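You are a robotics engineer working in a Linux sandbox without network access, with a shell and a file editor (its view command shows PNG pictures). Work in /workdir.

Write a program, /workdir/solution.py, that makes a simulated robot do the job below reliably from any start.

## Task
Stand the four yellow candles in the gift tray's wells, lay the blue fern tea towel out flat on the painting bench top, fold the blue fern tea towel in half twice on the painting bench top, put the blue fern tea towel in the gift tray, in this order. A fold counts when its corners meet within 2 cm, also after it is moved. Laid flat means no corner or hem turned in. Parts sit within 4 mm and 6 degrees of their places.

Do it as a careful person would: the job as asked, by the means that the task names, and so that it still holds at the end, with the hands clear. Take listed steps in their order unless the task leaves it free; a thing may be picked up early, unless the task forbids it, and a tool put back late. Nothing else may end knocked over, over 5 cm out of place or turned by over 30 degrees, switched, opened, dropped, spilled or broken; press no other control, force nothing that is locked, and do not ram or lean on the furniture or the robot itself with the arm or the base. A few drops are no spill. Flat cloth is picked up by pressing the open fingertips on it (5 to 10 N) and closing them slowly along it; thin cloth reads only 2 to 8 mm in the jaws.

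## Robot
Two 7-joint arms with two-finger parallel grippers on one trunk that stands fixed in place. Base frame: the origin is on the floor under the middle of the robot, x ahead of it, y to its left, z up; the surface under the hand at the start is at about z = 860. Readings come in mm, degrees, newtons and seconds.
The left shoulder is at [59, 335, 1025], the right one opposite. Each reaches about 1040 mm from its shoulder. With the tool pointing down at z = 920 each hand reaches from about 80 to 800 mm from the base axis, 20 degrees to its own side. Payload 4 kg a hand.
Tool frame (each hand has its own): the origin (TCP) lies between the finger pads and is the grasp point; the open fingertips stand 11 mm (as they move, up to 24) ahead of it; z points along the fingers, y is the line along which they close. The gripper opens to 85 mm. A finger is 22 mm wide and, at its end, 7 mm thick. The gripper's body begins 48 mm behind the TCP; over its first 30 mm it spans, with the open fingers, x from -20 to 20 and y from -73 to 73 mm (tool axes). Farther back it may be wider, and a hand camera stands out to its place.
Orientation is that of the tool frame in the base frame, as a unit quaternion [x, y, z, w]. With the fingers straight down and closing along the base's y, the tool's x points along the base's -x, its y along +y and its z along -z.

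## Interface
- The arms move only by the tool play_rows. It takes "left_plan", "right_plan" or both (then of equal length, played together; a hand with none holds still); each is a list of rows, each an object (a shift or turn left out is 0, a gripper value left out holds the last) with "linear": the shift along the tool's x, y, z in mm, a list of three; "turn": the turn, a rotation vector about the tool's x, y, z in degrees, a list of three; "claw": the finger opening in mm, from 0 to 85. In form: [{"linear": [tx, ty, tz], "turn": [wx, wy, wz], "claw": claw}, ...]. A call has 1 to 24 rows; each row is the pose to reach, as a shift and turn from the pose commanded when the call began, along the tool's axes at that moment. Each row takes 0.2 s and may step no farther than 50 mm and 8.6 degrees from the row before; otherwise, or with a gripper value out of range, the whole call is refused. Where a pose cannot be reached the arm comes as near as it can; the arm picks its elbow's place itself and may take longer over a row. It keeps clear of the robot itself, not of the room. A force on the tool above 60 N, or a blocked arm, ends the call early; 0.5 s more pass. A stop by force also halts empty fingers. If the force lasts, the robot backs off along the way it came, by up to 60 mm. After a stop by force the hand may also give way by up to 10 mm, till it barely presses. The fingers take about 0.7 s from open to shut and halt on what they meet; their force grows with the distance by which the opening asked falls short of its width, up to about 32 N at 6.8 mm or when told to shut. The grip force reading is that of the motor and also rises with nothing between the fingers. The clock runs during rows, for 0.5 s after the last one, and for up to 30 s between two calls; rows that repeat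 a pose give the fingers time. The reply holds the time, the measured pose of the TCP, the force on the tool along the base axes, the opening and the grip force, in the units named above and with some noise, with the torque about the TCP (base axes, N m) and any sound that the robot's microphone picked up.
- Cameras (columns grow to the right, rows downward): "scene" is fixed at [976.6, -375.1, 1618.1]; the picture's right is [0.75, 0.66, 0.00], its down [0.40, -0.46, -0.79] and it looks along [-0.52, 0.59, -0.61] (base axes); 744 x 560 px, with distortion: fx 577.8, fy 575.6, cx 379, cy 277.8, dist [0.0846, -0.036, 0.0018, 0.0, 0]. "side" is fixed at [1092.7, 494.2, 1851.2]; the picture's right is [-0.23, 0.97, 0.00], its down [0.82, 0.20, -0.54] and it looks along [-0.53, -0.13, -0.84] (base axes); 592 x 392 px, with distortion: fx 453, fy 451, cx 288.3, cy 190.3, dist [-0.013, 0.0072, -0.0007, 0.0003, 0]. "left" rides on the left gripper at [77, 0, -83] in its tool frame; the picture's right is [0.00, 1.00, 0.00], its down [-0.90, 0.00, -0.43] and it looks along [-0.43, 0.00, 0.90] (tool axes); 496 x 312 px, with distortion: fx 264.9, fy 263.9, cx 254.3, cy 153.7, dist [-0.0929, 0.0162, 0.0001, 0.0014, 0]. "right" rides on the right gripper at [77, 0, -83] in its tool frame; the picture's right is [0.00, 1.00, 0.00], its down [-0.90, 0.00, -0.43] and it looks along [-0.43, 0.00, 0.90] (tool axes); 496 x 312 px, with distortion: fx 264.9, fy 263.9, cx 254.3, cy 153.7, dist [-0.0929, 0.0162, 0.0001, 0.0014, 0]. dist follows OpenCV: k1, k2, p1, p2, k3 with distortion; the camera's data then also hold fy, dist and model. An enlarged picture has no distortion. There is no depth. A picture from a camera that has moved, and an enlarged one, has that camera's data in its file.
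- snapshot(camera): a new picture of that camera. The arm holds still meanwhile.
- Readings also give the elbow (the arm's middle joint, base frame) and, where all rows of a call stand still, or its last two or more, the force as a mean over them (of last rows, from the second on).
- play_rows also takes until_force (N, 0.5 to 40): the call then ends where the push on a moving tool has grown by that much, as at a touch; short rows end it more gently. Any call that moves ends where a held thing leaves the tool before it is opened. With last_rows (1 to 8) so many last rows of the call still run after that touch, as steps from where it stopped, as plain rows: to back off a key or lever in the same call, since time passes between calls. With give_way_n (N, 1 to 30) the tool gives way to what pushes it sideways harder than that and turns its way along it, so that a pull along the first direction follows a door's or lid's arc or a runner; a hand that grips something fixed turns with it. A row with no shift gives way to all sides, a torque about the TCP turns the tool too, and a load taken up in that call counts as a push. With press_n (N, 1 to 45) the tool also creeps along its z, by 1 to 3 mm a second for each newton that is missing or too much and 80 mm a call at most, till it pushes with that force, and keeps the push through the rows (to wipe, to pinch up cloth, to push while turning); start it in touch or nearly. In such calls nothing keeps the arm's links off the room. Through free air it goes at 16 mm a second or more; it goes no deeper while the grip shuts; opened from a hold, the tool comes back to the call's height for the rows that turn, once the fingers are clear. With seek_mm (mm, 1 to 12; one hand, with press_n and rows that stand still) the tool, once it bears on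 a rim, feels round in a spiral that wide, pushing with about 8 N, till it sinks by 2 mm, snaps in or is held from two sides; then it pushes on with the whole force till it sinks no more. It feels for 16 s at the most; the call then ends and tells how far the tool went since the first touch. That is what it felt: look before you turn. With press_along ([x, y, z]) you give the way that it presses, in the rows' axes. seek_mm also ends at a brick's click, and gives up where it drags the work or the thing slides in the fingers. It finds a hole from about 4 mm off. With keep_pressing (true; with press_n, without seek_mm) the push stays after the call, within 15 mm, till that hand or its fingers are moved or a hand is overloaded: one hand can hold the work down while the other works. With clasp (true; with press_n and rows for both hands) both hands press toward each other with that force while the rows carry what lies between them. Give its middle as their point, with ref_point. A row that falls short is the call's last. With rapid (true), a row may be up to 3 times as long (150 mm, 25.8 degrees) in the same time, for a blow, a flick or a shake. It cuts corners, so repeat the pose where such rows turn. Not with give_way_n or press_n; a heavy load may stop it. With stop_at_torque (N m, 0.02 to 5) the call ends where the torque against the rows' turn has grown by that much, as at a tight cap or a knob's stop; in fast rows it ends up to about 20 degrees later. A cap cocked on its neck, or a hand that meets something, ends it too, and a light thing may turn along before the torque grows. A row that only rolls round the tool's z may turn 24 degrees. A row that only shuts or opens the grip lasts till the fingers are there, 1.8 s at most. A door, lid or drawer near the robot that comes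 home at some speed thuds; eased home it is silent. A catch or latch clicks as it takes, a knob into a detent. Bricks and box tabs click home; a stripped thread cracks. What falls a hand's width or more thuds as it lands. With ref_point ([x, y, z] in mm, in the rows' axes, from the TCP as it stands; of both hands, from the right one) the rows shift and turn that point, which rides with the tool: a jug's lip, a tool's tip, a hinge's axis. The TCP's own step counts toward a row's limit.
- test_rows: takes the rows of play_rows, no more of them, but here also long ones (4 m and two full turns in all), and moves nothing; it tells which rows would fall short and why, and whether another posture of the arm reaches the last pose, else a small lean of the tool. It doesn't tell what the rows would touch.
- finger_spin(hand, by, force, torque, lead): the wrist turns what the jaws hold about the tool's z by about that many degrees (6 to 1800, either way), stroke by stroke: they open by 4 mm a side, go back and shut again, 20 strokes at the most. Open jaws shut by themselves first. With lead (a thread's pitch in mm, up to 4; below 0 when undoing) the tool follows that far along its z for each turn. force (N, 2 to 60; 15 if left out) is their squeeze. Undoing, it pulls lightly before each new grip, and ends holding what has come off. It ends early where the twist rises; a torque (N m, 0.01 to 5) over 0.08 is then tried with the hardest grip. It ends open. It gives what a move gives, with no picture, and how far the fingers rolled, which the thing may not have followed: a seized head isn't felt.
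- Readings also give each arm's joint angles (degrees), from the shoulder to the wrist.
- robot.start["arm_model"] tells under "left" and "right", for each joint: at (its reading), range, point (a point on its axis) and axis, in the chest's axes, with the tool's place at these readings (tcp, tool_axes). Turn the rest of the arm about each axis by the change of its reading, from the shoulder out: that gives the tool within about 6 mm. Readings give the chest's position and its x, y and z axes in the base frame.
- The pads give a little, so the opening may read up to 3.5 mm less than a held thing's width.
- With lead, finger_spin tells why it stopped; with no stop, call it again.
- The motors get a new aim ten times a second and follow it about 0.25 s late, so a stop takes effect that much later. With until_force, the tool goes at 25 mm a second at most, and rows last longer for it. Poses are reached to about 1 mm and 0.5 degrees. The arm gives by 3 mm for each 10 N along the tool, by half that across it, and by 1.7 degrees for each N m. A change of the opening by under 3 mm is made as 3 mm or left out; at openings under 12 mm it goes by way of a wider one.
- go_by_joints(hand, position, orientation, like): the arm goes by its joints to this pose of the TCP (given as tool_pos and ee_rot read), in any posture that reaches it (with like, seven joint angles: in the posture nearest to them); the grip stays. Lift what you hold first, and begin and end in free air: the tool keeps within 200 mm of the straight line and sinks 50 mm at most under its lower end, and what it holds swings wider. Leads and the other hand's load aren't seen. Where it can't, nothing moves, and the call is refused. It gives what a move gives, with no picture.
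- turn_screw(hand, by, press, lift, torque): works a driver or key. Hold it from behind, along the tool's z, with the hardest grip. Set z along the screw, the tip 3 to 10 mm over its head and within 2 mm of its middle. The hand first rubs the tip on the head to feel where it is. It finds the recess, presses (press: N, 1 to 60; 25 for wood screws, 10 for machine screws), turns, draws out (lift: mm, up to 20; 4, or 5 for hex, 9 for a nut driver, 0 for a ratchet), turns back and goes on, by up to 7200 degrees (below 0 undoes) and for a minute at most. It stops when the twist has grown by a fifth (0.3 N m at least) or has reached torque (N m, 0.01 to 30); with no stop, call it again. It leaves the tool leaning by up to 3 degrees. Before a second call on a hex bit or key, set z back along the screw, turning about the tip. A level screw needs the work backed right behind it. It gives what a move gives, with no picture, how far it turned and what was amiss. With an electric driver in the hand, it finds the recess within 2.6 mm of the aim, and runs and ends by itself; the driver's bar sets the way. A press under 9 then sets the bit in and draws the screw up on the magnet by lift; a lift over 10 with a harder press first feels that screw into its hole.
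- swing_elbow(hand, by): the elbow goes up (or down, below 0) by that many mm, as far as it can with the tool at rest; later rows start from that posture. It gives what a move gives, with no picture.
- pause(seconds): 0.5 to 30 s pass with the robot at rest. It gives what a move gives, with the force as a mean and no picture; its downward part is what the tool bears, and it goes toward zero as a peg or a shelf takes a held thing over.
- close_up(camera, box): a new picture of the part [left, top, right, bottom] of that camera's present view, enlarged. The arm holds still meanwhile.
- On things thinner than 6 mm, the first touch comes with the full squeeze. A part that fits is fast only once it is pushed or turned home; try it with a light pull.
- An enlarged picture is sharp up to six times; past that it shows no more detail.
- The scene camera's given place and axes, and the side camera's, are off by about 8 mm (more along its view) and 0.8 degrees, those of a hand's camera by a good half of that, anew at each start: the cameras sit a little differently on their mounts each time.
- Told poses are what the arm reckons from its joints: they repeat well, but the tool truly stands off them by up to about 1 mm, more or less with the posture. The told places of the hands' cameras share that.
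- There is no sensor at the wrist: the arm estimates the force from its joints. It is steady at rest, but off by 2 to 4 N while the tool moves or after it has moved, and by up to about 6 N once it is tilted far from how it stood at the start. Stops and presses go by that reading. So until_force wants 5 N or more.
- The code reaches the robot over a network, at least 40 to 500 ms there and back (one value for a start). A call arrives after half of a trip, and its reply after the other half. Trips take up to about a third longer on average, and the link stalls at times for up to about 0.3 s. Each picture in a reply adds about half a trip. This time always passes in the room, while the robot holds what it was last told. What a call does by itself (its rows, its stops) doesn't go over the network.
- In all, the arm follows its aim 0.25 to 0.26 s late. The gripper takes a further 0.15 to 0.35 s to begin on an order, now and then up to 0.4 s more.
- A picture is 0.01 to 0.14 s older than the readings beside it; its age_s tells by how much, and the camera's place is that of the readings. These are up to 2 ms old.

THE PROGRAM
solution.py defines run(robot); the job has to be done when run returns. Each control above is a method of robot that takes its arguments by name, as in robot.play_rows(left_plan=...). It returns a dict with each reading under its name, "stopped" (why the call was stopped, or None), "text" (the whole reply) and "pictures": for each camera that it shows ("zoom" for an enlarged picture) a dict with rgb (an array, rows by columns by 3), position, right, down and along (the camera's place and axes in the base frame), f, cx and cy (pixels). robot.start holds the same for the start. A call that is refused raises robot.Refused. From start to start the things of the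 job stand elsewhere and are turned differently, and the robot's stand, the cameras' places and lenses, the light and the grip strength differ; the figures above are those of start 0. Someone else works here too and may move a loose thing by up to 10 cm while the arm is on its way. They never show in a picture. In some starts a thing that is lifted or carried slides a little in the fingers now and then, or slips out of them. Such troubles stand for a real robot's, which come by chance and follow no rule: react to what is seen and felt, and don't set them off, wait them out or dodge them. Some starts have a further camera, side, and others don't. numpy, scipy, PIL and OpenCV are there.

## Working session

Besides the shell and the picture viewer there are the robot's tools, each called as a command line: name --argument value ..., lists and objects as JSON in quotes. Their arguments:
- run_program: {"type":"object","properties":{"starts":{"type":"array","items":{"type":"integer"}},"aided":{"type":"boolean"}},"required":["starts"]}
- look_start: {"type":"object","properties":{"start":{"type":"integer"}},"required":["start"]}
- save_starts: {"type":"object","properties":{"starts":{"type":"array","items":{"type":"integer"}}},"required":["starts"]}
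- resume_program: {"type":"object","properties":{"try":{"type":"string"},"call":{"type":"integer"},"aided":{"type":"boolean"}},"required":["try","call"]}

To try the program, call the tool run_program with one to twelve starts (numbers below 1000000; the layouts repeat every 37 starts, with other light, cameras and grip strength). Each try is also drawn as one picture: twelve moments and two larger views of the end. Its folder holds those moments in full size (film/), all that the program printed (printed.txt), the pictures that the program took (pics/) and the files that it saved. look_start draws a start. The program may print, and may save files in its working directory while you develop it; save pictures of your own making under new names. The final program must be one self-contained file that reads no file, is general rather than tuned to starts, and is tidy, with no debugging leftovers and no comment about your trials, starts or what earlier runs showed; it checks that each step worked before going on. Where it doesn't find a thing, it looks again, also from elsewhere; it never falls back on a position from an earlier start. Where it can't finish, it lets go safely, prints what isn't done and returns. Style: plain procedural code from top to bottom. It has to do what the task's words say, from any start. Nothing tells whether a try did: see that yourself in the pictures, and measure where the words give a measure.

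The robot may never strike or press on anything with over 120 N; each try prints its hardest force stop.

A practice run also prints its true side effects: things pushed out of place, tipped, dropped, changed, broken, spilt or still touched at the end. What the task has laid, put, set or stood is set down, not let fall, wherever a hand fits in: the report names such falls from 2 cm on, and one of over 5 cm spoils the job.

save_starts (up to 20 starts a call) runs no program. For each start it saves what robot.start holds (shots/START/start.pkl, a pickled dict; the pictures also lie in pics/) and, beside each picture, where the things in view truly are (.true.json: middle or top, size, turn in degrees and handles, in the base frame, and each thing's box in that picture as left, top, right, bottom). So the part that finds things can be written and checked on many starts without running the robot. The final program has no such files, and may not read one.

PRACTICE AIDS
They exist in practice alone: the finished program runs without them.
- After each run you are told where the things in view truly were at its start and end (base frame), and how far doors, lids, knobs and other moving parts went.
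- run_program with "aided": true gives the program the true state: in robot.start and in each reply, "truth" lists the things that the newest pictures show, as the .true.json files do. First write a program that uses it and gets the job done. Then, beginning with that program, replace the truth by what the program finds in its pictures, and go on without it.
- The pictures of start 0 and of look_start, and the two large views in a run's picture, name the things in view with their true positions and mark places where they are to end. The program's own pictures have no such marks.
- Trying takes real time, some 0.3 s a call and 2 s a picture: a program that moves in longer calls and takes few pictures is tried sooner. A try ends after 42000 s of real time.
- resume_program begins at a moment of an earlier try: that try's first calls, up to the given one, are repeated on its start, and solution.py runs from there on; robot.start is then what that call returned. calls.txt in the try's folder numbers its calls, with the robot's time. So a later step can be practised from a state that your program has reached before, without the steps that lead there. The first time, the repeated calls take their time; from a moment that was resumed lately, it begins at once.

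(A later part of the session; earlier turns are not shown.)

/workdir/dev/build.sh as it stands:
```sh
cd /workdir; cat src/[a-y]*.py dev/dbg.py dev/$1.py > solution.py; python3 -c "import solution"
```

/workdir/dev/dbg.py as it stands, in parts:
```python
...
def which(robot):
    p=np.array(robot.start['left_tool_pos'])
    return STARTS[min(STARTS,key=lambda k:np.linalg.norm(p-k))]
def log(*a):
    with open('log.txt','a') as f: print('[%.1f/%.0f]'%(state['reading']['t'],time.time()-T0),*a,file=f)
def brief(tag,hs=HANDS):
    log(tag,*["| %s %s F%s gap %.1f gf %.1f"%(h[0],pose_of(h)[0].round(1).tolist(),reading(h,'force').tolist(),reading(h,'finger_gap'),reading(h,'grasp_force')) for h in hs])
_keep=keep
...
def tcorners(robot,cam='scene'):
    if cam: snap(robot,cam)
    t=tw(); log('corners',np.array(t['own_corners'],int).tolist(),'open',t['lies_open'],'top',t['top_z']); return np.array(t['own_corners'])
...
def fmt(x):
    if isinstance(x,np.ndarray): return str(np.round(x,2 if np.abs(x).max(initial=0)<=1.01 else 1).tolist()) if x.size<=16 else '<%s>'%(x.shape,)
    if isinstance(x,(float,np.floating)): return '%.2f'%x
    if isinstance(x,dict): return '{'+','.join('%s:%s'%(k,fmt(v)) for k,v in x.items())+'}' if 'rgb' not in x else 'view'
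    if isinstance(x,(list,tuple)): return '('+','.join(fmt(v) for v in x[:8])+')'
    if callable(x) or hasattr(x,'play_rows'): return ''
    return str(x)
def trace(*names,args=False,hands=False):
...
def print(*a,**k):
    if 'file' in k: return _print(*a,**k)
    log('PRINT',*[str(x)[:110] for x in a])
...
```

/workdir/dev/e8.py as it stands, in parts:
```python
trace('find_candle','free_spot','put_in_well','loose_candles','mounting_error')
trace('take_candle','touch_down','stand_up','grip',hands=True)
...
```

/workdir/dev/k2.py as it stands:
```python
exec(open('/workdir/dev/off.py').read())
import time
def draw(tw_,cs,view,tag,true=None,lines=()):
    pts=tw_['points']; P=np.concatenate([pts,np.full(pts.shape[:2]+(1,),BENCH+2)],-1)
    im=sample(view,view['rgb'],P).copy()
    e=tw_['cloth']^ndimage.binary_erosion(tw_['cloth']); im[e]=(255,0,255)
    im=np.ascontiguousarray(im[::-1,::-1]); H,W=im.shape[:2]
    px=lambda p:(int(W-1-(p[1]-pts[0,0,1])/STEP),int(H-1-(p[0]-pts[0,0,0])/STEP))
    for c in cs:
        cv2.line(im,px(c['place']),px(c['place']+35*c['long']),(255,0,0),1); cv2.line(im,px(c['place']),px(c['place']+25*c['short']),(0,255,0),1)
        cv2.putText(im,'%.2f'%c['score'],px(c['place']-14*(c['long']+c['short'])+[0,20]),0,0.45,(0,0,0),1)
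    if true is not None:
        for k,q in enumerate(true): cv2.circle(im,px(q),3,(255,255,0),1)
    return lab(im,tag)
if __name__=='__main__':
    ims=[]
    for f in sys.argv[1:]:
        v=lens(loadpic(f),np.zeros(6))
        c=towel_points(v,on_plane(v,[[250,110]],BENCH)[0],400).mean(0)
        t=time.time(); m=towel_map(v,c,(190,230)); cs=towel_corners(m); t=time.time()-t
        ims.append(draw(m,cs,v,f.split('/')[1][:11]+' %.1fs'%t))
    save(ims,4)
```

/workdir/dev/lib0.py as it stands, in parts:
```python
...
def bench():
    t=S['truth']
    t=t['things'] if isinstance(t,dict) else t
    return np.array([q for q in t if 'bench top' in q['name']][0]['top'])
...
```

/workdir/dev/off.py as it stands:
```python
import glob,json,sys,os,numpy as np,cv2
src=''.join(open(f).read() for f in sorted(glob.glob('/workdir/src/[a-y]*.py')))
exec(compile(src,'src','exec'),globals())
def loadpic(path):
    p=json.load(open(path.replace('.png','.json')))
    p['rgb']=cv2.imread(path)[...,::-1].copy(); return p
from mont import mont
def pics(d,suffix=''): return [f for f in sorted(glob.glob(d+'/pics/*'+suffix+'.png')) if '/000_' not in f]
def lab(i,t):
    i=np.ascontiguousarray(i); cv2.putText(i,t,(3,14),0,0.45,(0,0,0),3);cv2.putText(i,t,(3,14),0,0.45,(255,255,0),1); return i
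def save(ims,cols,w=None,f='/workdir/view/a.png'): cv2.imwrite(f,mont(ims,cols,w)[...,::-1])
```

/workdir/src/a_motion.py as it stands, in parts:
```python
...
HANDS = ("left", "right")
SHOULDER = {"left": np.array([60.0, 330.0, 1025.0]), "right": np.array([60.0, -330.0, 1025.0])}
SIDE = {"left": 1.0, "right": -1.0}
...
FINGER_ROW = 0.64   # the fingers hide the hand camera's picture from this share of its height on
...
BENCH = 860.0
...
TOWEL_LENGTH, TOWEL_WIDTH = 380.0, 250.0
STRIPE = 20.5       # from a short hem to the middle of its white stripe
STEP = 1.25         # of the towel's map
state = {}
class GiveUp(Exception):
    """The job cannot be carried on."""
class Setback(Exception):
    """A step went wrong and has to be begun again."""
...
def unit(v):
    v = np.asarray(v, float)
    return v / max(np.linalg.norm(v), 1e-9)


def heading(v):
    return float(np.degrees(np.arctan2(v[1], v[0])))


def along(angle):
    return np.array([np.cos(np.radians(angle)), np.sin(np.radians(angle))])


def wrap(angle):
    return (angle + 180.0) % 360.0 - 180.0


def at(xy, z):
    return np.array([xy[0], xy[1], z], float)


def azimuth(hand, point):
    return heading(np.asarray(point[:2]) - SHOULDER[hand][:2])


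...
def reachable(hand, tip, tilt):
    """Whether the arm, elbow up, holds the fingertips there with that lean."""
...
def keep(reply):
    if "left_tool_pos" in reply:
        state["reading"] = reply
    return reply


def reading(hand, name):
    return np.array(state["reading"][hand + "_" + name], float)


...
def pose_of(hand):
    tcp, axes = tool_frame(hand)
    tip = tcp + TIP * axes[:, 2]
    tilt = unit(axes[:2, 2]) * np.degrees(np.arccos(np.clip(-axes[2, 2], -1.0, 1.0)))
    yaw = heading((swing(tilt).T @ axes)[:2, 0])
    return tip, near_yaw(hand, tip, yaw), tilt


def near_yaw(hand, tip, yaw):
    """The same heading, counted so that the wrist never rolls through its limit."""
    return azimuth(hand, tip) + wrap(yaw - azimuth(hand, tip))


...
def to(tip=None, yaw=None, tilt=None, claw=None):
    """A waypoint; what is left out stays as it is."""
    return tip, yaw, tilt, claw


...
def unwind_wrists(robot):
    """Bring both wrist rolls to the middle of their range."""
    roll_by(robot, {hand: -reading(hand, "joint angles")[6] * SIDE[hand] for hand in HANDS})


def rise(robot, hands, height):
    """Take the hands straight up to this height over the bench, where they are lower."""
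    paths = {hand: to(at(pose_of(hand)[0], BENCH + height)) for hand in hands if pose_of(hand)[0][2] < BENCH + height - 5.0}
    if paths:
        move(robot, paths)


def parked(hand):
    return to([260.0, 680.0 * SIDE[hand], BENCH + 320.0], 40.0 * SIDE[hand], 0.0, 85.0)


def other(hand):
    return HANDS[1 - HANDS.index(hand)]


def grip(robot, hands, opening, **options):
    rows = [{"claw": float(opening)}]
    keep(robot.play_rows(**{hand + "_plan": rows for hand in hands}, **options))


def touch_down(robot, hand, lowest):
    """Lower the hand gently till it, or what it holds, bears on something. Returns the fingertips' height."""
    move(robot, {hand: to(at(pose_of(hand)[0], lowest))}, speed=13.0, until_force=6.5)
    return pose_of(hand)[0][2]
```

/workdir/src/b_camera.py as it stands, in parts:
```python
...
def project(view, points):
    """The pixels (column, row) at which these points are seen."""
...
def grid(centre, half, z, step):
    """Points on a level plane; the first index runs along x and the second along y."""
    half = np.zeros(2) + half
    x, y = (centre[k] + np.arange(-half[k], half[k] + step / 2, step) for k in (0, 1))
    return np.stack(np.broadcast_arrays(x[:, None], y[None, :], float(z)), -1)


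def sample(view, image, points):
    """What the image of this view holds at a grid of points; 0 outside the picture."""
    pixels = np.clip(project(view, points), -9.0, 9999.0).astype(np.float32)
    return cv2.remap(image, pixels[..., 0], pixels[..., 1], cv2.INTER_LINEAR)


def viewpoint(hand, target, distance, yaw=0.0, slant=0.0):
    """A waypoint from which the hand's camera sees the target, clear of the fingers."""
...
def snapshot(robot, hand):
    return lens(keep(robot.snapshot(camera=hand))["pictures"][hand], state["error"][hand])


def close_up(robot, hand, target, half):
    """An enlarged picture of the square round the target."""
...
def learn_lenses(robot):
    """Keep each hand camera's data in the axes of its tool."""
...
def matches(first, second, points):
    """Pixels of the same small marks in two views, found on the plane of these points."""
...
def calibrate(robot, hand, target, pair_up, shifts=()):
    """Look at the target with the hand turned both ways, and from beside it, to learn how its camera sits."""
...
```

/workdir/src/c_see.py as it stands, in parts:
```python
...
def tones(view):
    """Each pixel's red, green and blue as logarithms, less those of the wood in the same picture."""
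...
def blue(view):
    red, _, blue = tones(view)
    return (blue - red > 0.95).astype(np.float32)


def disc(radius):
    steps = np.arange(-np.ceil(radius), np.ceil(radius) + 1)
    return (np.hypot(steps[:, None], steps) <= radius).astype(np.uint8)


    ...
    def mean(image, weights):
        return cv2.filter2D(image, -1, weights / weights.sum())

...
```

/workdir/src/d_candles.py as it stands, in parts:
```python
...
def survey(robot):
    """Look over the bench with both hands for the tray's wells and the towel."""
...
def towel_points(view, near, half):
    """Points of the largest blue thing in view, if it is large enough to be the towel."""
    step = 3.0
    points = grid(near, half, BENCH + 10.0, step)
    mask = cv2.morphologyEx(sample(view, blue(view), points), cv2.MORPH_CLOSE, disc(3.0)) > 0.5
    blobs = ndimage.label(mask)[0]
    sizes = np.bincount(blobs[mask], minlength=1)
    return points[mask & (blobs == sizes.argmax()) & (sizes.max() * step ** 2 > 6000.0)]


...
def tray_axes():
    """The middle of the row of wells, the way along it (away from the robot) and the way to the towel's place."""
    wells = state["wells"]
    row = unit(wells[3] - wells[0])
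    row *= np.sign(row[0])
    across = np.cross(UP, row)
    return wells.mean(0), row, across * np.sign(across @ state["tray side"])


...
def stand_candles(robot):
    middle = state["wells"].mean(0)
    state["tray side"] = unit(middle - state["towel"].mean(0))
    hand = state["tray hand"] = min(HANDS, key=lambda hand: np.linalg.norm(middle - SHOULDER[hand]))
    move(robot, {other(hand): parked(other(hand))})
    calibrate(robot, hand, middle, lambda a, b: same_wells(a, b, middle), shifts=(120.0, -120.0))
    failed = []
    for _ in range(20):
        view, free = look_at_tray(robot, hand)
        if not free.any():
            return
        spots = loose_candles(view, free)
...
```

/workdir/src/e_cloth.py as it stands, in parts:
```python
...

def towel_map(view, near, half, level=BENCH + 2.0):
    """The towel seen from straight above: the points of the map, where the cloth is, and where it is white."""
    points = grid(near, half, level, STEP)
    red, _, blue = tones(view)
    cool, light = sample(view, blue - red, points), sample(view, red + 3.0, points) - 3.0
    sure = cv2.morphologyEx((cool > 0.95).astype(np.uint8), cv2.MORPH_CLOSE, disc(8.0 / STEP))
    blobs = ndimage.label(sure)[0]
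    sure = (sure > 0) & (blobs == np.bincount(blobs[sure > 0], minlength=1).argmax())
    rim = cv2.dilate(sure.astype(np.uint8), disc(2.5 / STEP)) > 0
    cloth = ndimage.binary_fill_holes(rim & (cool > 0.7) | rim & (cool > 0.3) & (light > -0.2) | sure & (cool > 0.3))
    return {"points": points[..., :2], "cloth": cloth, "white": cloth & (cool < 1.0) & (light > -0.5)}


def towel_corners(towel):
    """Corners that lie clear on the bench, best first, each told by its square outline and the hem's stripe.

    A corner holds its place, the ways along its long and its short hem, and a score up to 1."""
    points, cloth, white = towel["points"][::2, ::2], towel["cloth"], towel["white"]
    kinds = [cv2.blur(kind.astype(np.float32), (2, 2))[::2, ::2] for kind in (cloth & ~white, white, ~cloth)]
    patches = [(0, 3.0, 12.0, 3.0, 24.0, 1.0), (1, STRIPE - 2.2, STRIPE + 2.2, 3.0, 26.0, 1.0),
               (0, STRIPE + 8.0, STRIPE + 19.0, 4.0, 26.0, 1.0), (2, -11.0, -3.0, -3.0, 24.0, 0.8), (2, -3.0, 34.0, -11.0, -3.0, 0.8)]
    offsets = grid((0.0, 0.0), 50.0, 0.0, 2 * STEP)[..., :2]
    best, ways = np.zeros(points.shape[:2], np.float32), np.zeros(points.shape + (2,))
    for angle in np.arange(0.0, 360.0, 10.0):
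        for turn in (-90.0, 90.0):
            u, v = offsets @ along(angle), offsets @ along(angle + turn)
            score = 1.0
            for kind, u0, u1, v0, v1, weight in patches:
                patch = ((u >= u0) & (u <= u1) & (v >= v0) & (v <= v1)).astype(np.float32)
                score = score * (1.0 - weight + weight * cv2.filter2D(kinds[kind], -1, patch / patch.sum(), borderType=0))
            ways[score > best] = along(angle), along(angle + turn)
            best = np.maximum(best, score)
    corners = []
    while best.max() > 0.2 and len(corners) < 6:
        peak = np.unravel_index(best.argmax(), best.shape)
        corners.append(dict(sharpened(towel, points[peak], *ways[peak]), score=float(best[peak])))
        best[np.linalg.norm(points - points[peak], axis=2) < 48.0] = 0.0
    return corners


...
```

```bash
cd /workdir; python3 - <<'E'
s=open('src/e_cloth.py').read()
s=s.replace('''    sure = cv2.morphologyEx((cool > 0.95).astype(np.uint8), cv2.MORPH_CLOSE, disc(8.0 / STEP))
    blobs = ndimage.label(sure)[0]
    sure = (sure > 0) & (blobs == np.bincount(blobs[sure > 0], minlength=1).argmax())
    rim = cv2.dilate(sure.astype(np.uint8), disc(2.5 / STEP)) > 0
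    cloth = ndimage.binary_fill_holes(rim & (cool > 0.7) | rim & (cool > 0.3) & (light > -0.2) | sure & (cool > 0.3))
''','''    dyed = largest(cv2.morphologyEx((cool > 0.95).astype(np.uint8), cv2.MORPH_CLOSE, disc(8.0 / STEP)) > 0)
    beside = ndimage.distance_transform_edt(~dyed) * STEP
    cloth = (beside < 3.0) & (cool > 0.7) | (beside < 14.0) & (cool > 0.35) & (light > -0.15) | dyed & (cool > 0.3)
    cloth = ndimage.binary_fill_holes(largest(cloth))
''')
s=s.replace('''def towel_map(''','''def largest(mask):
    blobs = ndimage.label(mask)[0]
    return mask & (blobs == np.bincount(blobs[mask], minlength=1).argmax())


def towel_map(''')
s=s.replace('''    patches = [(0, 3.0, 12.0, 3.0, 24.0, 1.0), (1, STRIPE - 2.2, STRIPE + 2.2, 3.0, 26.0, 1.0),
               (0, STRIPE + 8.0, STRIPE + 19.0, 4.0, 26.0, 1.0), (2, -11.0, -3.0, -3.0, 24.0, 0.8), (2, -3.0, 34.0, -11.0, -3.0, 0.8)]
''','''    patches = [(0, 3.0, 12.0, 3.0, 22.0), (1, STRIPE - 2.2, STRIPE + 2.2, 3.0, 24.0), (0, STRIPE + 8.0, STRIPE + 18.0, 4.0, 20.0),
               (2, -11.0, -3.0, 0.0, 22.0), (2, 0.0, 18.0, -10.0, -3.0), (2, 18.0, 40.0, -10.0, -3.0)]
''')
s=s.replace('for kind, u0, u1, v0, v1, weight in patches','for kind, u0, u1, v0, v1 in patches')
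s=s.replace('score = score * (1.0 - weight + weight * cv2.filter2D(kinds[kind], -1, patch / patch.sum(), borderType=0))','score = score * cv2.filter2D(kinds[kind], -1, patch / patch.sum(), borderType=cv2.BORDER_CONSTANT)')
open('src/e_cloth.py','w').write(s)
s=open('src/d_candles.py').read()
s=s.replace('''    mask = cv2.morphologyEx(sample(view, blue(view), points), cv2.MORPH_CLOSE, disc(3.0)) > 0.5
    blobs = ndimage.label(mask)[0]
    sizes = np.bincount(blobs[mask], minlength=1)
    return points[mask & (blobs == sizes.argmax()) & (sizes.max() * step ** 2 > 6000.0)]
''','''    mask = largest(cv2.morphologyEx(sample(view, blue(view), points), cv2.MORPH_CLOSE, disc(3.0)) > 0.5)
    return points[mask & (mask.sum() * step ** 2 > 6000.0)]
''')
open('src/d_candles.py','w').write(s)
E
python3 dev/k2.py $(for d in runs/009_start{11,13,24,31,34}; do ls $d/pics/*_right.png | sed -n 2p; done) $(for d in runs/008_start{1,2,36,10,5,8,13}; do ls $d/pics/*_right.png | sed -n 2p; done) && echo ok
```

```text
ok
```

View /workdir/view/a.png

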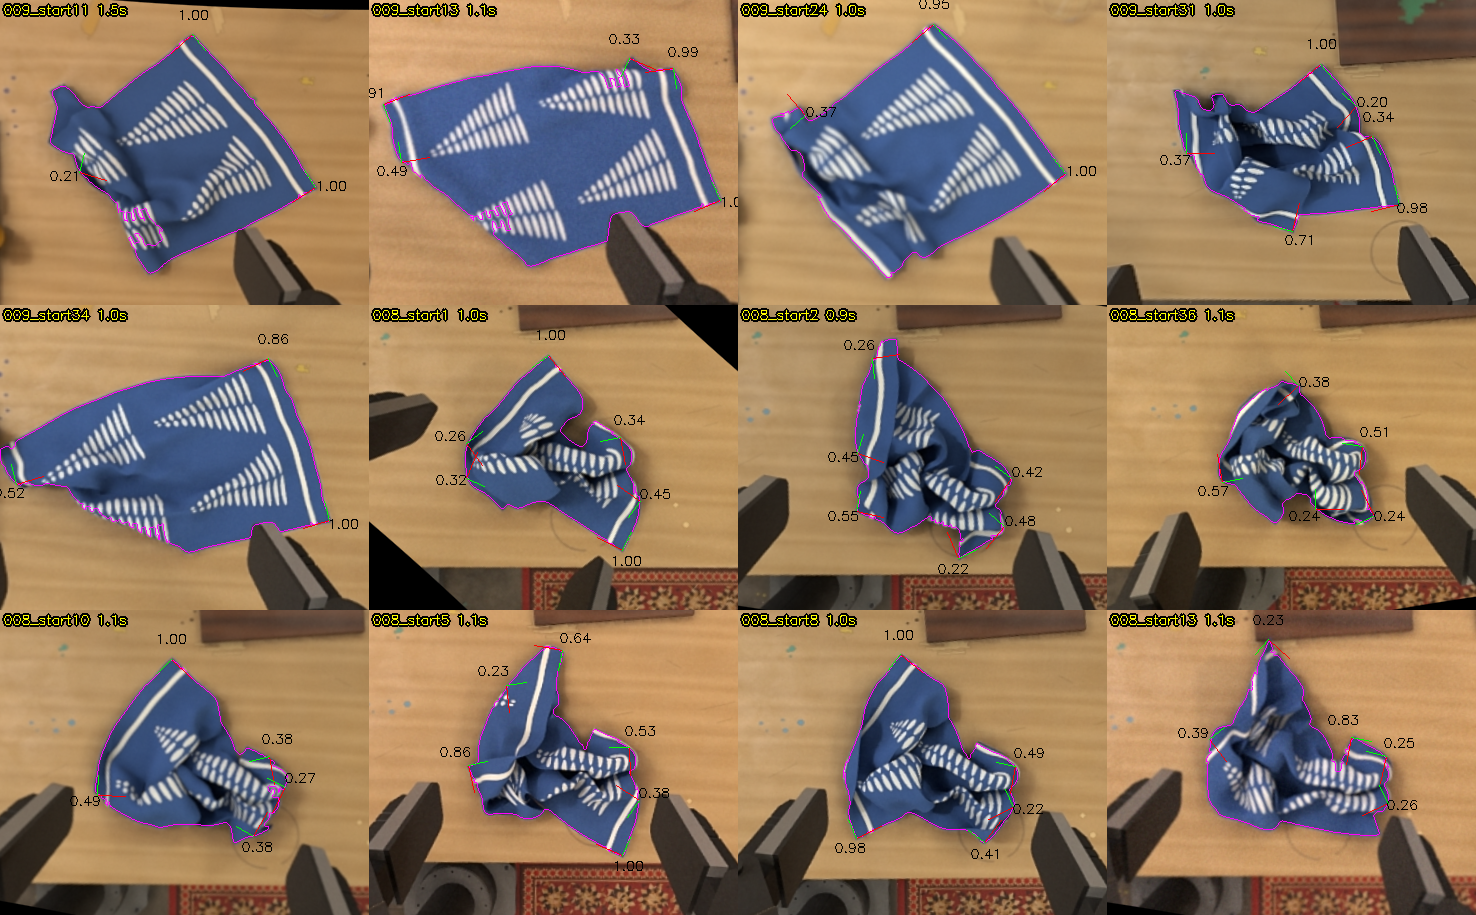

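```bash
cd /workdir; python3 - <<'E'
s=open('src/e_cloth.py').read()
s=s.replace('(beside < 14.0) & (cool > 0.35) & (light > -0.15)','(beside < 14.0) & (cool > 0.35) & (light + 1.3 * cool > 0.4)')
s+='''

def pointed_tips(towel):
    """Where the outline stands out most, in the form of corners with a low score."""
    outline = towel["points"][towel["cloth"] & ~ndimage.binary_erosion(towel["cloth"])]
    inside = towel["points"][towel["cloth"]]
    tips = []
    for angle in range(0, 360, 30):
        place = outline[np.argmax(outline @ along(angle))]
        near = inside[np.linalg.norm(inside - place, axis=1) < 45.0] - place
        inward, share = heading(near.mean(0)), len(near) * STEP ** 2 / (np.pi * 45.0 ** 2)
        tips.append({"place": place, "long": along(inward - 45.0), "short": along(inward + 45.0),
                     "score": float(np.clip(1.0 - 2.0 * share, 0.0, 0.55)), "tip": True})
    return tips


def find_edge(robot, hand):
    """How far ahead the bench's near edge lies."""
    target = at(state["towel"].mean(0), BENCH)
    move(robot, {hand: viewpoint(hand, target, 460.0, 80.0 * SIDE[hand])})
    view = snapshot(robot, hand)
    red, green, cool = tones(view)
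    wood = (np.abs(red) < 0.5) & (np.abs(cool - red) < 0.25) & (np.abs(red - green) < 0.12)
    points = grid(target - [130.0, 0.0, 0.0], (170.0, 130.0), BENCH, 2.0)
    share = sample(view, np.maximum(wood, blue(view)), points).mean(1)
    return points[np.argmin(np.cumsum(share - 0.6)), 0, 0]


def stand_by(hand):
    """A waypoint beside the towel's place, out of the other hand's way."""
    return to([state["edge"] + 20.0, state["place"][1] + SIDE[hand] * 560.0, BENCH + 280.0], 50.0 * SIDE[hand], 0.0, 85.0)


def look_at_towel(robot, hand, near, distance=470.0, level=BENCH + 2.0):
    """A map of the whole towel, with its corners. Looks farther round where the towel is not near this point."""
    rise(robot, HANDS, 90.0)
    searches = [(0.0, 0.0), (0.0, -300.0), (0.0, 300.0)]
    for _ in range(6):
        target = at(near, level)
        move(robot, {hand: viewpoint(hand, target, distance), other(hand): stand_by(other(hand))})
        view = snapshot(robot, hand)
        seen = towel_points(view, target, (330.0, 480.0))
        if len(seen):
            state["towel"] = seen
            near, half = (seen.max(0) + seen.min(0)) / 2, (seen.max(0) - seen.min(0))[:2] / 2
            shares = project(view, seen) / view["rgb"].shape[1::-1]
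            if shares.min() > 0.04 and np.all(shares.max(0) < [0.96, FINGER_ROW - 0.02]):
                towel = towel_map(close_up(robot, hand, at(near, level), half + 25.0), near, half + 40.0, level)
                return dict(towel, corners=towel_corners(towel), middle=near[:2])
            distance = max(distance + 25.0, 3.2 * half[0])
        elif searches:
            near, distance = state["place"] + searches.pop(0), 560.0
    raise GiveUp("the towel was not found again")
'''
open('src/e_cloth.py','w').write(s)
E
cat > src/f_towel.py <<'E'


# ---------------------------------------------------------------- pinching cloth

def lean_for(hand, point, yaw):
    """The least lean about the fingers' closing line with which the hand reaches this point of the bench."""
    way = along(yaw) * np.sign(along(yaw) @ along(azimuth(hand, point)))
    lean = next((lean for lean in range(0, 40, 2) if reachable(hand, at(point, BENCH + 15.0), lean * way)), 40.0)
    return lean * way


def on_cloth(hand, point, yaw, height, claw=None):
    """A waypoint with the fingertips' lowest edge this high over the point."""
    tilt = lean_for(hand, point, yaw)
    lean = np.linalg.norm(tilt)
    return to(at(point + unit(tilt) * min(lean, 8.0), BENCH + height + 11.0 * np.sin(np.radians(lean))), yaw, tilt, claw)


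def corner_hold(hand, corner, end, turn):
    """The best way for this hand to pinch a corner that is then carried to the end and turned by that much.

    Returns its cost, the point and the heading. The pleat is best along the long hem, with the camera outward."""
    holds = []
    inward = heading(corner["long"]) + np.array([0.0, 0.5, 1.0, 1.5]) * wrap(heading(corner["short"]) - heading(corner["long"]))
    for way, cost in zip(inward, (6.0, 0.0, 6.0, 9.0) if "tip" in corner else PLEATS):
        sine, cosine = np.abs(along(way - inward[0])[::-1])
        insets = 8.0 + 6.0 * np.array([cosine, sine]) + 10.0 * sine * cosine
        point = corner["place"] + insets @ [corner["long"], corner["short"]]
        for yaw, extra in ((way + 180.0, 0.0), (way, 3.0)):
            yaw = near_yaw(hand, point, yaw)
            wound = max(abs(yaw - azimuth(hand, point)), abs(yaw + turn - azimuth(hand, end)))
            lean = np.linalg.norm(lean_for(hand, point, yaw))
            holds.append((cost + extra + 0.6 * lean + max(lean - 16.0, 0.0) + max(wound - 145.0, 0.0), point, yaw))
    return min(holds, key=lambda hold: hold[0])


def pinch(robot, holds, opening=40.0):
    """Press the open fingertips on the cloth at each hand's point and heading, and shut them along it."""
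    hands = list(holds)
    move(robot, {hand: [to(at(pose_of(hand)[0], max(pose_of(hand)[0][2], BENCH + 130.0))) if hand in holds else to(),
                        on_cloth(hand, *holds[hand], 130.0, opening) if hand in holds else stand_by(hand)] for hand in HANDS})
    move(robot, {hand: [on_cloth(hand, *holds[hand], height) for height in (25.0, 3.0)] for hand in hands})
    reply = keep(robot.play_rows(**{hand + "_plan": [{}, {}, {}, {"claw": 0.0}] for hand in hands}, press_n=7.0))
    if reply["stopped"] or any(reading(hand, "finger_gap") < 0.6 for hand in hands):
        raise Setback("the cloth was missed")


def let_go(robot, hands, opening=50.0, press=0.0):
    if press:
        keep(robot.play_rows(**{hand + "_plan": [{}, {}, {"claw": opening}] for hand in hands}, press_n=press))
    else:
        grip(robot, hands, opening)


def abandon(robot):
    """After a setback: bring what the hands still hold down on the bench, and let go."""
    holding = [hand for hand in HANDS if 0.6 < reading(hand, "finger_gap") < 25.0]
    if holding:
        shift = state["place"] + [60.0, 0.0] - np.mean([pose_of(hand)[0][:2] for hand in holding], axis=0)
        move(robot, {hand: [to(at(pose_of(hand)[0], max(pose_of(hand)[0][2], BENCH + 120.0))),
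                            to(at(pose_of(hand)[0][:2] + shift, BENCH + 120.0)),
                            to(at(pose_of(hand)[0][:2] + shift, BENCH + 15.0))] for hand in holding})
    grip(robot, HANDS, 60.0)


# ---------------------------------------------------------------- laying the towel flat

def drag(robot, towel, last):
    """Draw a corner along the bench, so that the cloth opens behind it. Returns where it was left."""
    plans = []
    for way in (1.0, -1.0):
        end = state["place"] + [0.0, state["room"][way]]
        for corner in towel["corners"] + pointed_tips(towel):
            turn = wrap(-90.0 * way - heading(corner["long"] + corner["short"]))
            travel = min(way * (end - towel["middle"])[1], 400.0)
            worth = 50.0 * corner["score"] + 0.12 * travel - 0.07 * abs(turn)
            worth -= 25.0 * (last is not None and np.linalg.norm(corner["place"] - last) < 60.0)
            for hand in HANDS:
                cost, point, yaw = corner_hold(hand, corner, end, turn)
                far = max(np.linalg.norm(end - SHOULDER[hand][:2]) - 700.0, 0.0)
                plans.append((worth - cost - 0.05 * far, hand, point, yaw, turn, end))
    _, hand, point, yaw, turn, end = max(plans, key=lambda plan: plan[0])
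    pinch(robot, {hand: (point, yaw)})
    before = end - 130.0 * unit(end - towel["middle"])
    move(robot, {hand: [to(at(point + 40.0 * unit(before - point), BENCH + 60.0)), to(at(before, BENCH + 55.0), yaw + turn, 0.0),
                        to(at(end, BENCH + 7.0), yaw + turn, 0.0)]}, speed=200.0)
    let_go(robot, [hand])
    return end


def long_hem(towel, last):
    """The two corners that most likely end one long hem, as each hand's point, heading and turn; or None."""
    corners = [corner for corner in towel["corners"] if corner["score"] > 0.58]
    if last is not None and all(np.linalg.norm(corner["place"] - last) > 50.0 for corner in corners):
        corners += [tip for tip in pointed_tips(towel) if np.linalg.norm(tip["place"] - last) < 50.0]
    plans = []
    for pair in combinations(corners, 2):
        pair = dict(zip(HANDS, sorted(pair, key=lambda corner: -corner["place"][1])))
        hem = pair["left"]["place"] - pair["right"]["place"]
        if not 235.0 < np.linalg.norm(hem) < 400.0 or hem[1] < 130.0:
            continue
        holds, total = {}, 0.0
        for hand, corner in pair.items():
            toward = -SIDE[hand] * unit(hem)
            if "tip" in corner and corner["short"] @ toward > corner["long"] @ toward:
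                corner = dict(corner, long=corner["short"], short=corner["long"])
            turn = wrap(-90.0 * SIDE[hand] - heading(corner["long"]))
            cost, point, yaw = corner_hold(hand, corner, state["place"] + [0.0, SIDE[hand] * 180.0], turn)
            askew = abs(wrap(heading(corner["long"]) - heading(toward)))
            total += cost + 15.0 * (1.0 - corner["score"]) + 0.4 * askew + max(askew - 45.0, 0.0)
            holds[hand] = point, yaw, turn
        plans.append((total, holds))
    total, holds = min(plans, key=lambda plan: plan[0], default=(np.inf, None))
    return holds if total < 70.0 else None


def lay(robot, holds):
    """Hang the towel taut from two corners, and draw it over the bench's near edge onto the top."""
    edge, middle = state["edge"], state["place"][1]

    def both(*places):
        return {hand: [to([edge + ahead, middle + SIDE[hand] * width / 2, BENCH + height], yaw + turn, 0.0)
                       for ahead, width, height in places] for hand, (_, yaw, turn) in holds.items()}

    pinch(robot, {hand: hold[:2] for hand, hold in holds.items()})
    width = np.clip(0.93 * np.linalg.norm(holds["left"][0] - holds["right"][0]), 205.0, 320.0)
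    move(robot, {hand: [to(at(holds[hand][0], BENCH + 60.0)), *path] for hand, path in both((100.0, width, 270.0)).items()})
    move(robot, both((100.0, 430.0, 270.0)), speed=20.0, until_force=6.0)
    width = pose_of("left")[0][1] - pose_of("right")[0][1] - EASE
    move(robot, both((-40.0, width, 280.0), (-40.0, width, 110.0), (30.0, width, 60.0), (190.0, width, 35.0), (262.0, width, 6.0)), speed=200.0)
    let_go(robot, HANDS, 56.0, PRESS)


def flat_corners(towel):
    """Where the towel lies flat and square to the robot: each hand's near and far corner. Otherwise None."""
    corners = [corner for corner in towel["corners"] if corner["score"] > 0.6][:4]
    if len(corners) < 4 or towel["cloth"].sum() * STEP ** 2 < 0.955 * TOWEL_LENGTH * TOWEL_WIDTH:
        return None
    places = np.array(sorted((corner["place"] for corner in corners), key=lambda place: -place[1]))
    left, right = (pair[np.argsort(pair[:, 0])] for pair in (places[:2], places[2:]))
    short = np.linalg.norm([left[1] - left[0], right[1] - right[0]], axis=1)
    long = np.linalg.norm(left - right, axis=1)
    if short.min() < TOWEL_WIDTH - 12.0 or long.min() < TOWEL_LENGTH - 16.0 or abs(heading((left - right).sum(0)) - 90.0) > 20.0:
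        return None
    return {"left": left, "right": right}


def lay_flat(robot):
    last = None
    for _ in range(12):
        towel = look_at_towel(robot, state["towel hand"], state["place"] if last is None else (state["place"] + last) / 2)
        corners = flat_corners(towel)
        if corners is not None:
            return corners
        holds = long_hem(towel, last)
        try:
            last = drag(robot, towel, last) if holds is None else lay(robot, holds)
        except Setback as setback:
            print("Spreading the towel again:", setback)
            abandon(robot)
    raise GiveUp("the towel does not lie flat")


def find_room(robot):
    """Choose the place on the bench for spreading and folding: beside the tray, where both hands reach."""
    way = np.sign(state["tray side"][1])
    hand = state["towel hand"] = "right" if way > 0 else "left"
    rise(robot, HANDS, 150.0)
    move(robot, {other(hand): parked(other(hand))})
    if hand != state["tray hand"]:
        calibrate(robot, hand, at(state["towel"].mean(0), BENCH + 10.0),
                  lambda a, b: matches(a, b, grid(state["towel"].mean(0), 160.0, BENCH + 10.0, 1.0)))
    state["edge"] = find_edge(robot, hand)
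    tray = way * tray_axes()[0][1]
    apart = np.clip(tray, 347.0, 627.0)
    state["place"] = np.array([state["edge"] + 150.0, way * (tray - apart)])
    state["room"] = {way: way * min(apart - 200.0, 330.0), -way: -way * 260.0}
E
cat >> src/a_motion.py <<'E'
E
cat > dev/e9.py <<'E'
PLEATS=(0.,4.,6.,9.); EASE=8.; PRESS=0.
trace('find_edge','mounting_error')
trace('pinch',args=True,hands=True)
trace('let_go',hands=True)
trace('long_hem','flat_corners')
_look=look_at_towel
def look_at_towel(robot,hand,near,*a,**k):
    t=_look(robot,hand,near,*a,**k)
    log('SEE area %.3f'%(t['cloth'].sum()*STEP**2/95000),[(c['place'].round().astype(int).tolist(),round(c['score'],2)) for c in t['corners']]); tcorners(robot,None)
    return t
_mv=move
def move(robot,paths,*a,**k):
    r=_mv(robot,paths,*a,**k)
    if len(paths)==2 and all(reading(h,'finger_gap')<10 for h in HANDS) or 'until_force' in k: brief('  mv %s'%r)
    return r
def setup(robot):
    keep(robot.start); learn_lenses(robot); unwind_wrists(robot)
    survey(robot)
    state["tray side"]=unit(state['wells'].mean(0)-state['towel'].mean(0)); state['tray hand']='left'
    find_room(robot); log('room',fmt(state['place']),state['room'])
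def run(robot):
    global PLEATS,PRESS
    s=which(robot); k=[11,13,17,21,23,24,25,27,31,32,34].index(s)
    if k%2: PLEATS=(4.,0.,6.,9.)
    if k%4>=2: PRESS=5.
    keep(robot.start); log('VAR',PLEATS,PRESS)
    n=[0]; _fc=flat_corners
    def fc(t):
        r=_fc(t); n[0]+=1
        if r is None and n[0]>=6: raise GiveUp('enough')
        return r
    globals()['flat_corners']=fc
    try:
        setup(robot)
        lay_flat(robot)
    except GiveUp as e: print(e)
E
sh dev/build.sh e9
```

```text
(no output)
```

run_program --starts '[11,13,17,21,24,31,32,34]' --aided true

```text
start 11: the program ran to its end; ended at 173 s after 71 calls; force stops 0; side effects: none; picture: runs/013_start11/film.png
truly, at the start (base frame, mm): beeswax votive middle [372.0, 247.0, 898.0], turned -161.0 degrees; beeswax votive middle [471.0, 216.0, 898.0], turned 8.0 degrees; beeswax votive middle [527.0, 245.0, 898.0], turned -90.0 degrees; beeswax votive middle [604.0, 261.0, 898.0], turned -19.0 degrees; blue fern tea towel middle [477.0, -299.0, 876.0], its own corners [[419.0, -406.0, 866.0], [500.0, -359.0, 861.0], [611.0, -290.0, 881.0], [441.0, -179.0, 861.0]], 34% lying open; painting bench top top [790.0, 300.0, 860.0], turned -90.0 degrees; gift tray top [495.0, 447.0, 872.0], turned -90.0 degrees; gift tray middle [495.0, 420.0, 881.0], turned -90.0 degrees
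truly, at the end (base frame, mm): beeswax votive middle [372.0, 247.0, 898.0], turned -161.0 degrees; beeswax votive middle [471.0, 216.0, 898.0], turned 8.0 degrees; beeswax votive middle [527.0, 245.0, 898.0], turned -90.0 degrees; beeswax votive middle [604.0, 261.0, 898.0], turned -19.0 degrees; blue fern tea towel middle [523.0, -18.0, 862.0], its own corners [[637.0, -207.0, 877.0], [397.0, -202.0, 863.0], [396.0, 169.0, 861.0], [636.0, 169.0, 877.0]], 98% lying open; painting bench top top [790.0, 300.0, 860.0], turned -90.0 degrees; gift tray top [495.0, 447.0, 872.0], turned -90.0 degrees; gift tray middle [495.0, 420.0, 881.0], turned -90.0 degrees; gift parts board middle [495.0, 380.0, 864.0], turned -90.0 degrees
truly, parts that move: painting bench top far right drawer slides from 0 (shut) to 601 (open) mm: 0 at the start, 0 to 0 on the way, 0 at the end; painting bench top right drawer slides from 0 (shut) to 601 (open) mm: 0 at the start, 0 to 0 on the way, 0 at the end; painting bench bottom far right drawer slides from 0 (shut) to 601 (open) mm: 0 at the start, 0 to 0 on the way, 0 at the end; painting bench bottom right drawer slides from 0 (shut) to 601 (open) mm: 0 at the start, 0 to 0 on the way, 0 at the end

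start 13: the program ran to its end; ended at 172 s after 69 calls; force stops 0; side effects: none; picture: runs/013_start13/film.png
truly, at the start (base frame, mm): beeswax votive middle [439.0, 132.0, 898.0], turned -32.0 degrees; beeswax votive middle [512.0, 145.0, 898.0], turned -90.0 degrees; beeswax votive middle [577.0, 145.0, 898.0], turned -90.0 degrees; beeswax votive middle [655.0, 118.0, 898.0], turned 36.0 degrees; blue fern tea towel middle [542.0, -433.0, 876.0], its own corners [[451.0, -536.0, 861.0], [580.0, -509.0, 861.0], [700.0, -405.0, 873.0], [531.0, -373.0, 862.0]], 34% lying open; painting bench top top [840.0, 200.0, 860.0], turned -90.0 degrees; gift tray top [545.0, 347.0, 872.0], turned -90.0 degrees; gift parts board middle [545.0, 280.0, 864.0], turned -90.0 degrees; gift tray middle [545.0, 320.0, 881.0], turned -90.0 degrees
truly, at the end (base frame, mm): beeswax votive middle [439.0, 132.0, 898.0], turned -32.0 degrees; beeswax votive middle [512.0, 145.0, 898.0], turned -90.0 degrees; beeswax votive middle [577.0, 145.0, 898.0], turned -90.0 degrees; beeswax votive middle [703.0, 160.0, 877.0], turned -67.0 degrees; blue fern tea towel middle [561.0, 50.0, 874.0], its own corners [[634.0, 0.0, 861.0], [411.0, 31.0, 862.0], [663.0, 128.0, 880.0], [501.0, 73.0, 877.0]], 28% lying open; painting bench top top [840.0, 200.0, 860.0], turned -90.0 degrees; gift tray top [545.0, 347.0, 872.0], turned -90.0 degrees; gift tray middle [545.0, 320.0, 881.0], turned -90.0 degrees; gift parts board middle [545.0, 280.0, 864.0], turned -90.0 degrees

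start 17: the program ran to its end; ended at 161 s after 65 calls; force stops 0; side effects: none; picture: runs/013_start17/film.png
truly, at the start (base frame, mm): beeswax votive middle [397.0, 245.0, 898.0], turned -90.0 degrees; beeswax votive middle [462.0, 245.0, 898.0], turned -90.0 degrees; beeswax votive middle [527.0, 245.0, 898.0], turned -90.0 degrees; beeswax votive middle [619.0, 235.0, 898.0], turned -69.0 degrees; blue fern tea towel middle [480.0, -288.0, 878.0], its own corners [[382.0, -388.0, 863.0], [506.0, -340.0, 861.0], [607.0, -287.0, 866.0], [476.0, -215.0, 861.0]], 28% lying open; painting bench top top [790.0, 300.0, 860.0], turned -90.0 degrees; gift tray top [495.0, 447.0, 872.0], turned -90.0 degrees; gift parts board middle [495.0, 380.0, 864.0], turned -90.0 degrees; gift tray middle [495.0, 420.0, 881.0], turned -90.0 degrees
truly, at the end (base frame, mm): beeswax votive middle [397.0, 245.0, 898.0], turned -90.0 degrees; beeswax votive middle [462.0, 245.0, 898.0], turned -90.0 degrees; beeswax votive middle [527.0, 245.0, 898.0], turned -90.0 degrees; beeswax votive middle [619.0, 235.0, 898.0], turned -69.0 degrees; blue fern tea towel middle [503.0, -42.0, 862.0], its own corners [[391.0, -236.0, 861.0], [623.0, -208.0, 861.0], [616.0, 144.0, 874.0], [372.0, 140.0, 861.0]], 95% lying open; painting bench top top [790.0, 300.0, 860.0], turned -90.0 degrees; gift tray top [495.0, 447.0, 872.0], turned -90.0 degrees; gift tray middle [495.0, 420.0, 881.0], turned -90.0 degrees; gift parts board middle [495.0, 380.0, 864.0], turned -90.0 degrees

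start 21: the program ran to its end; ended at 45 s after 23 calls; force stops 0; side effects: none; picture: runs/013_start21/film.png
truly, at the start (base frame, mm): beeswax votive middle [379.0, 348.0, 898.0], turned -177.0 degrees; beeswax votive middle [463.0, 345.0, 898.0], turned -90.0 degrees; beeswax votive middle [527.0, 345.0, 898.0], turned -90.0 degrees; beeswax votive middle [603.0, 342.0, 898.0], turned -123.0 degrees; blue fern tea towel middle [482.0, -242.0, 879.0], its own corners [[366.0, -335.0, 863.0], [508.0, -308.0, 861.0], [597.0, -256.0, 861.0], [414.0, -185.0, 861.0]], 30% lying open; painting bench top top [790.0, 400.0, 860.0], turned -90.0 degrees; gift tray top [495.0, 547.0, 872.0], turned -90.0 degrees; gift parts board middle [495.0, 480.0, 864.0], turned -90.0 degrees; gift tray middle [495.0, 520.0, 881.0], turned -90.0 degrees; glass muller middle [780.0, -100.0, 910.0], turned 90.0 degrees
truly, at the end (base frame, mm): beeswax votive middle [379.0, 348.0, 898.0], turned -177.0 degrees; beeswax votive middle [463.0, 345.0, 898.0], turned -90.0 degrees; beeswax votive middle [527.0, 345.0, 898.0], turned -90.0 degrees; beeswax votive middle [603.0, 342.0, 898.0], turned -123.0 degrees; blue fern tea towel middle [482.0, -242.0, 879.0], its own corners [[366.0, -335.0, 863.0], [508.0, -308.0, 861.0], [597.0, -256.0, 861.0], [414.0, -185.0, 861.0]], 30% lying open; painting bench top top [790.0, 400.0, 860.0], turned -90.0 degrees; gift tray top [495.0, 547.0, 872.0], turned -90.0 degrees; gift tray middle [495.0, 520.0, 881.0], turned -90.0 degrees; gift parts board middle [495.0, 480.0, 864.0], turned -90.0 degrees; wide priming brush middle [761.0, 600.0, 866.0], turned -92.0 degrees; blue handled flat brush middle [761.0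, 671.0, 866.0], turned -87.0 degrees

start 24: the program ran to its end; ended at 163 s after 64 calls; force stops 0; side effects: none; picture: runs/013_start24/film.png
truly, at the start (base frame, mm): beeswax votive middle [448.0, 195.0, 898.0], turned -90.0 degrees; beeswax votive middle [513.0, 195.0, 898.0], turned -90.0 degrees; beeswax votive middle [573.0, 186.0, 898.0], turned 26.0 degrees; beeswax votive middle [642.0, 195.0, 898.0], turned -90.0 degrees; blue fern tea towel middle [544.0, -331.0, 876.0], its own corners [[481.0, -452.0, 866.0], [566.0, -389.0, 861.0], [671.0, -320.0, 867.0], [471.0, -259.0, 867.0]], 31% lying open; painting bench top top [840.0, 250.0, 860.0], turned -90.0 degrees; gift tray top [545.0, 397.0, 872.0], turned -90.0 degrees
truly, at the end (base frame, mm): beeswax votive middle [448.0, 195.0, 898.0], turned -90.0 degrees; beeswax votive middle [513.0, 195.0, 898.0], turned -90.0 degrees; beeswax votive middle [573.0, 186.0, 898.0], turned 26.0 degrees; beeswax votive middle [642.0, 195.0, 898.0], turned -90.0 degrees; blue fern tea towel middle [563.0, 5.0, 873.0], its own corners [[643.0, -40.0, 870.0], [592.0, -94.0, 863.0], [595.0, -113.0, 870.0], [556.0, 56.0, 891.0]], 25% lying open; painting bench top top [840.0, 250.0, 860.0], turned -90.0 degrees; gift tray top [545.0, 397.0, 872.0], turned -90.0 degrees; gift tray middle [545.0, 370.0, 881.0], turned -90.0 degrees; gift parts board middle [545.0, 330.0, 864.0], turned -90.0 degrees

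start 31: the program ran to its end; ended at 192 s after 76 calls; force stops 0; side effects: none; picture: runs/013_start31/film.png
truly, at the start (base frame, mm): beeswax votive middle [347.0, 595.0, 898.0], turned -90.0 degrees; beeswax votive middle [419.0, 561.0, 898.0], turned -78.0 degrees; beeswax votive middle [477.0, 595.0, 898.0], turned -90.0 degrees; beeswax votive middle [620.0, 603.0, 877.0], turned -89.0 degrees; blue fern tea towel middle [435.0, 48.0, 881.0], its own corners [[327.0, -41.0, 861.0], [464.0, 10.0, 861.0], [540.0, 64.0, 934.0], [337.0, 95.0, 861.0]], 27% lying open; painting bench top top [740.0, 650.0, 860.0], turned -90.0 degrees; gift tray top [445.0, 797.0, 872.0], turned -90.0 degrees; gift parts board middle [445.0, 730.0, 864.0], turned -90.0 degrees; gift tray middle [445.0, 770.0, 881.0], turned -90.0 degrees; wooden palette middle [680.0, -30.0, 862.0], turned -86.0 degrees; glass muller middle [730.0, 150.0, 910.0], turned 90.0 degrees
truly, at the end (base frame, mm): beeswax votive middle [347.0, 595.0, 898.0], turned -90.0 degrees; beeswax votive middle [419.0, 561.0, 898.0], turned -78.0 degrees; beeswax votive middle [477.0, 595.0, 898.0], turned -90.0 degrees; beeswax votive middle [620.0, 603.0, 877.0], turned -89.0 degrees; blue fern tea towel middle [480.0, 50.0, 862.0], its own corners [[598.0, -137.0, 876.0], [357.0, -134.0, 877.0], [354.0, 233.0, 861.0], [608.0, 230.0, 861.0]], 98% lying open; painting bench top top [740.0, 650.0, 860.0], turned -90.0 degrees; gift tray top [445.0, 797.0, 872.0], turned -90.0 degrees; gift tray middle [445.0, 770.0, 881.0], turned -90.0 degrees; gift parts board middle [445.0, 730.0, 864.0], turned -90.0 degrees
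truly, parts that move: painting bench top far right drawer slides from 0 (shut) to 601 (open) mm: 0 at the start, 0 to 0 on the way, 0 at the end; painting bench bottom far right drawer slides from 0 (shut) to 601 (open) mm: 0 at the start, 0 to 0 on the way, 0 at the end; painting bench top right drawer slides from 0 (shut) to 601 (open) mm: 0 at the start, 0 to 0 on the way, 0 at the end; painting bench bottom right drawer slides from 0 (shut) to 601 (open) mm: 0 at the start, 0 to 0 on the way, 0 at the end; brush spinner crank turns from 0 (shut) to 360 (open) degrees: -0 at the start, -0 to -0 on the way, -0 at the end

start 32: the program ran to its end; ended at 145 s after 65 calls; force stops 0; side effects: none; picture: runs/013_start32/film.png
truly, at the start (base frame, mm): beeswax votive middle [421.0, 309.0, 898.0], turned 58.0 degrees; beeswax votive middle [513.0, 295.0, 898.0], turned -90.0 degrees; beeswax votive middle [577.0, 295.0, 898.0], turned -90.0 degrees; beeswax votive middle [642.0, 295.0, 898.0], turned -90.0 degrees; blue fern tea towel middle [538.0, -281.0, 877.0], its own corners [[464.0, -372.0, 863.0], [582.0, -339.0, 861.0], [641.0, -303.0, 870.0], [527.0, -194.0, 864.0]], 24% lying open; painting bench top top [840.0, 350.0, 860.0], turned -90.0 degrees; gift tray top [545.0, 497.0, 872.0], turned -90.0 degrees; gift parts board middle [545.0, 430.0, 864.0], turned -90.0 degrees; gift tray middle [545.0, 470.0, 881.0], turned -90.0 degrees; glass muller middle [830.0, -150.0, 910.0], turned 90.0 degrees
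truly, at the end (base frame, mm): beeswax votive middle [421.0, 309.0, 898.0], turned 58.0 degrees; beeswax votive middle [513.0, 295.0, 898.0], turned -90.0 degrees; beeswax votive middle [577.0, 295.0, 898.0], turned -90.0 degrees; beeswax votive middle [642.0, 295.0, 898.0], turned -90.0 degrees; blue fern tea towel middle [565.0, -75.0, 880.0], its own corners [[533.0, 50.0, 866.0], [558.0, -180.0, 861.0], [608.0, -124.0, 876.0], [502.0, -103.0, 861.0]], 22% lying open; painting bench top top [840.0, 350.0, 860.0], turned -90.0 degrees; gift tray top [545.0, 497.0, 872.0], turned -90.0 degrees; gift tray middle [545.0, 470.0, 881.0], turned -90.0 degrees; gift parts board middle [545.0, 430.0, 864.0], turned -90.0 degrees

start 34: the program ran to its end; ended at 121 s after 78 calls; force stops 0; side effects: none; picture: runs/013_start34/film.png
truly, at the start (base frame, mm): beeswax votive middle [447.0, 195.0, 898.0], turned -90.0 degrees; beeswax votive middle [512.0, 195.0, 898.0], turned -90.0 degrees; beeswax votive middle [577.0, 195.0, 898.0], turned -90.0 degrees; beeswax votive middle [629.0, 169.0, 898.0], turned 72.0 degrees; blue fern tea towel middle [542.0, -368.0, 878.0], its own corners [[464.0, -474.0, 861.0], [569.0, -424.0, 861.0], [673.0, -362.0, 861.0], [469.0, -266.0, 861.0]], 32% lying open; painting bench top top [840.0, 250.0, 860.0], turned -90.0 degrees; gift tray top [545.0, 397.0, 872.0], turned -90.0 degrees; gift parts board middle [545.0, 330.0, 864.0], turned -90.0 degrees; gift tray middle [545.0, 370.0, 881.0], turned -90.0 degrees
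truly, at the end (base frame, mm): beeswax votive middle [447.0, 195.0, 898.0], turned -90.0 degrees; beeswax votive middle [512.0, 195.0, 898.0], turned -90.0 degrees; beeswax votive middle [577.0, 195.0, 898.0], turned -90.0 degrees; beeswax votive middle [629.0, 169.0, 898.0], turned 72.0 degrees; blue fern tea towel middle [537.0, -367.0, 874.0], its own corners [[462.0, -482.0, 861.0], [571.0, -425.0, 861.0], [661.0, -275.0, 861.0], [440.0, -299.0, 861.0]], 33% lying open; painting bench top top [840.0, 250.0, 860.0], turned -90.0 degrees; gift tray top [545.0, 397.0, 872.0], turned -90.0 degrees; gift tray middle [545.0, 370.0, 881.0], turned -90.0 degrees; gift parts board middle [545.0, 330.0, 864.0], turned -90.0 degrees; blue handled flat brush middle [811.0, 521.0, 866.0], turned -87.0 degrees; wide priming brush middle [811.0, 450.0, 866.0], turned -92.0 degrees; red filbert brush middle [820.0, 591.0, 865.0], turned -90.0 degrees
```

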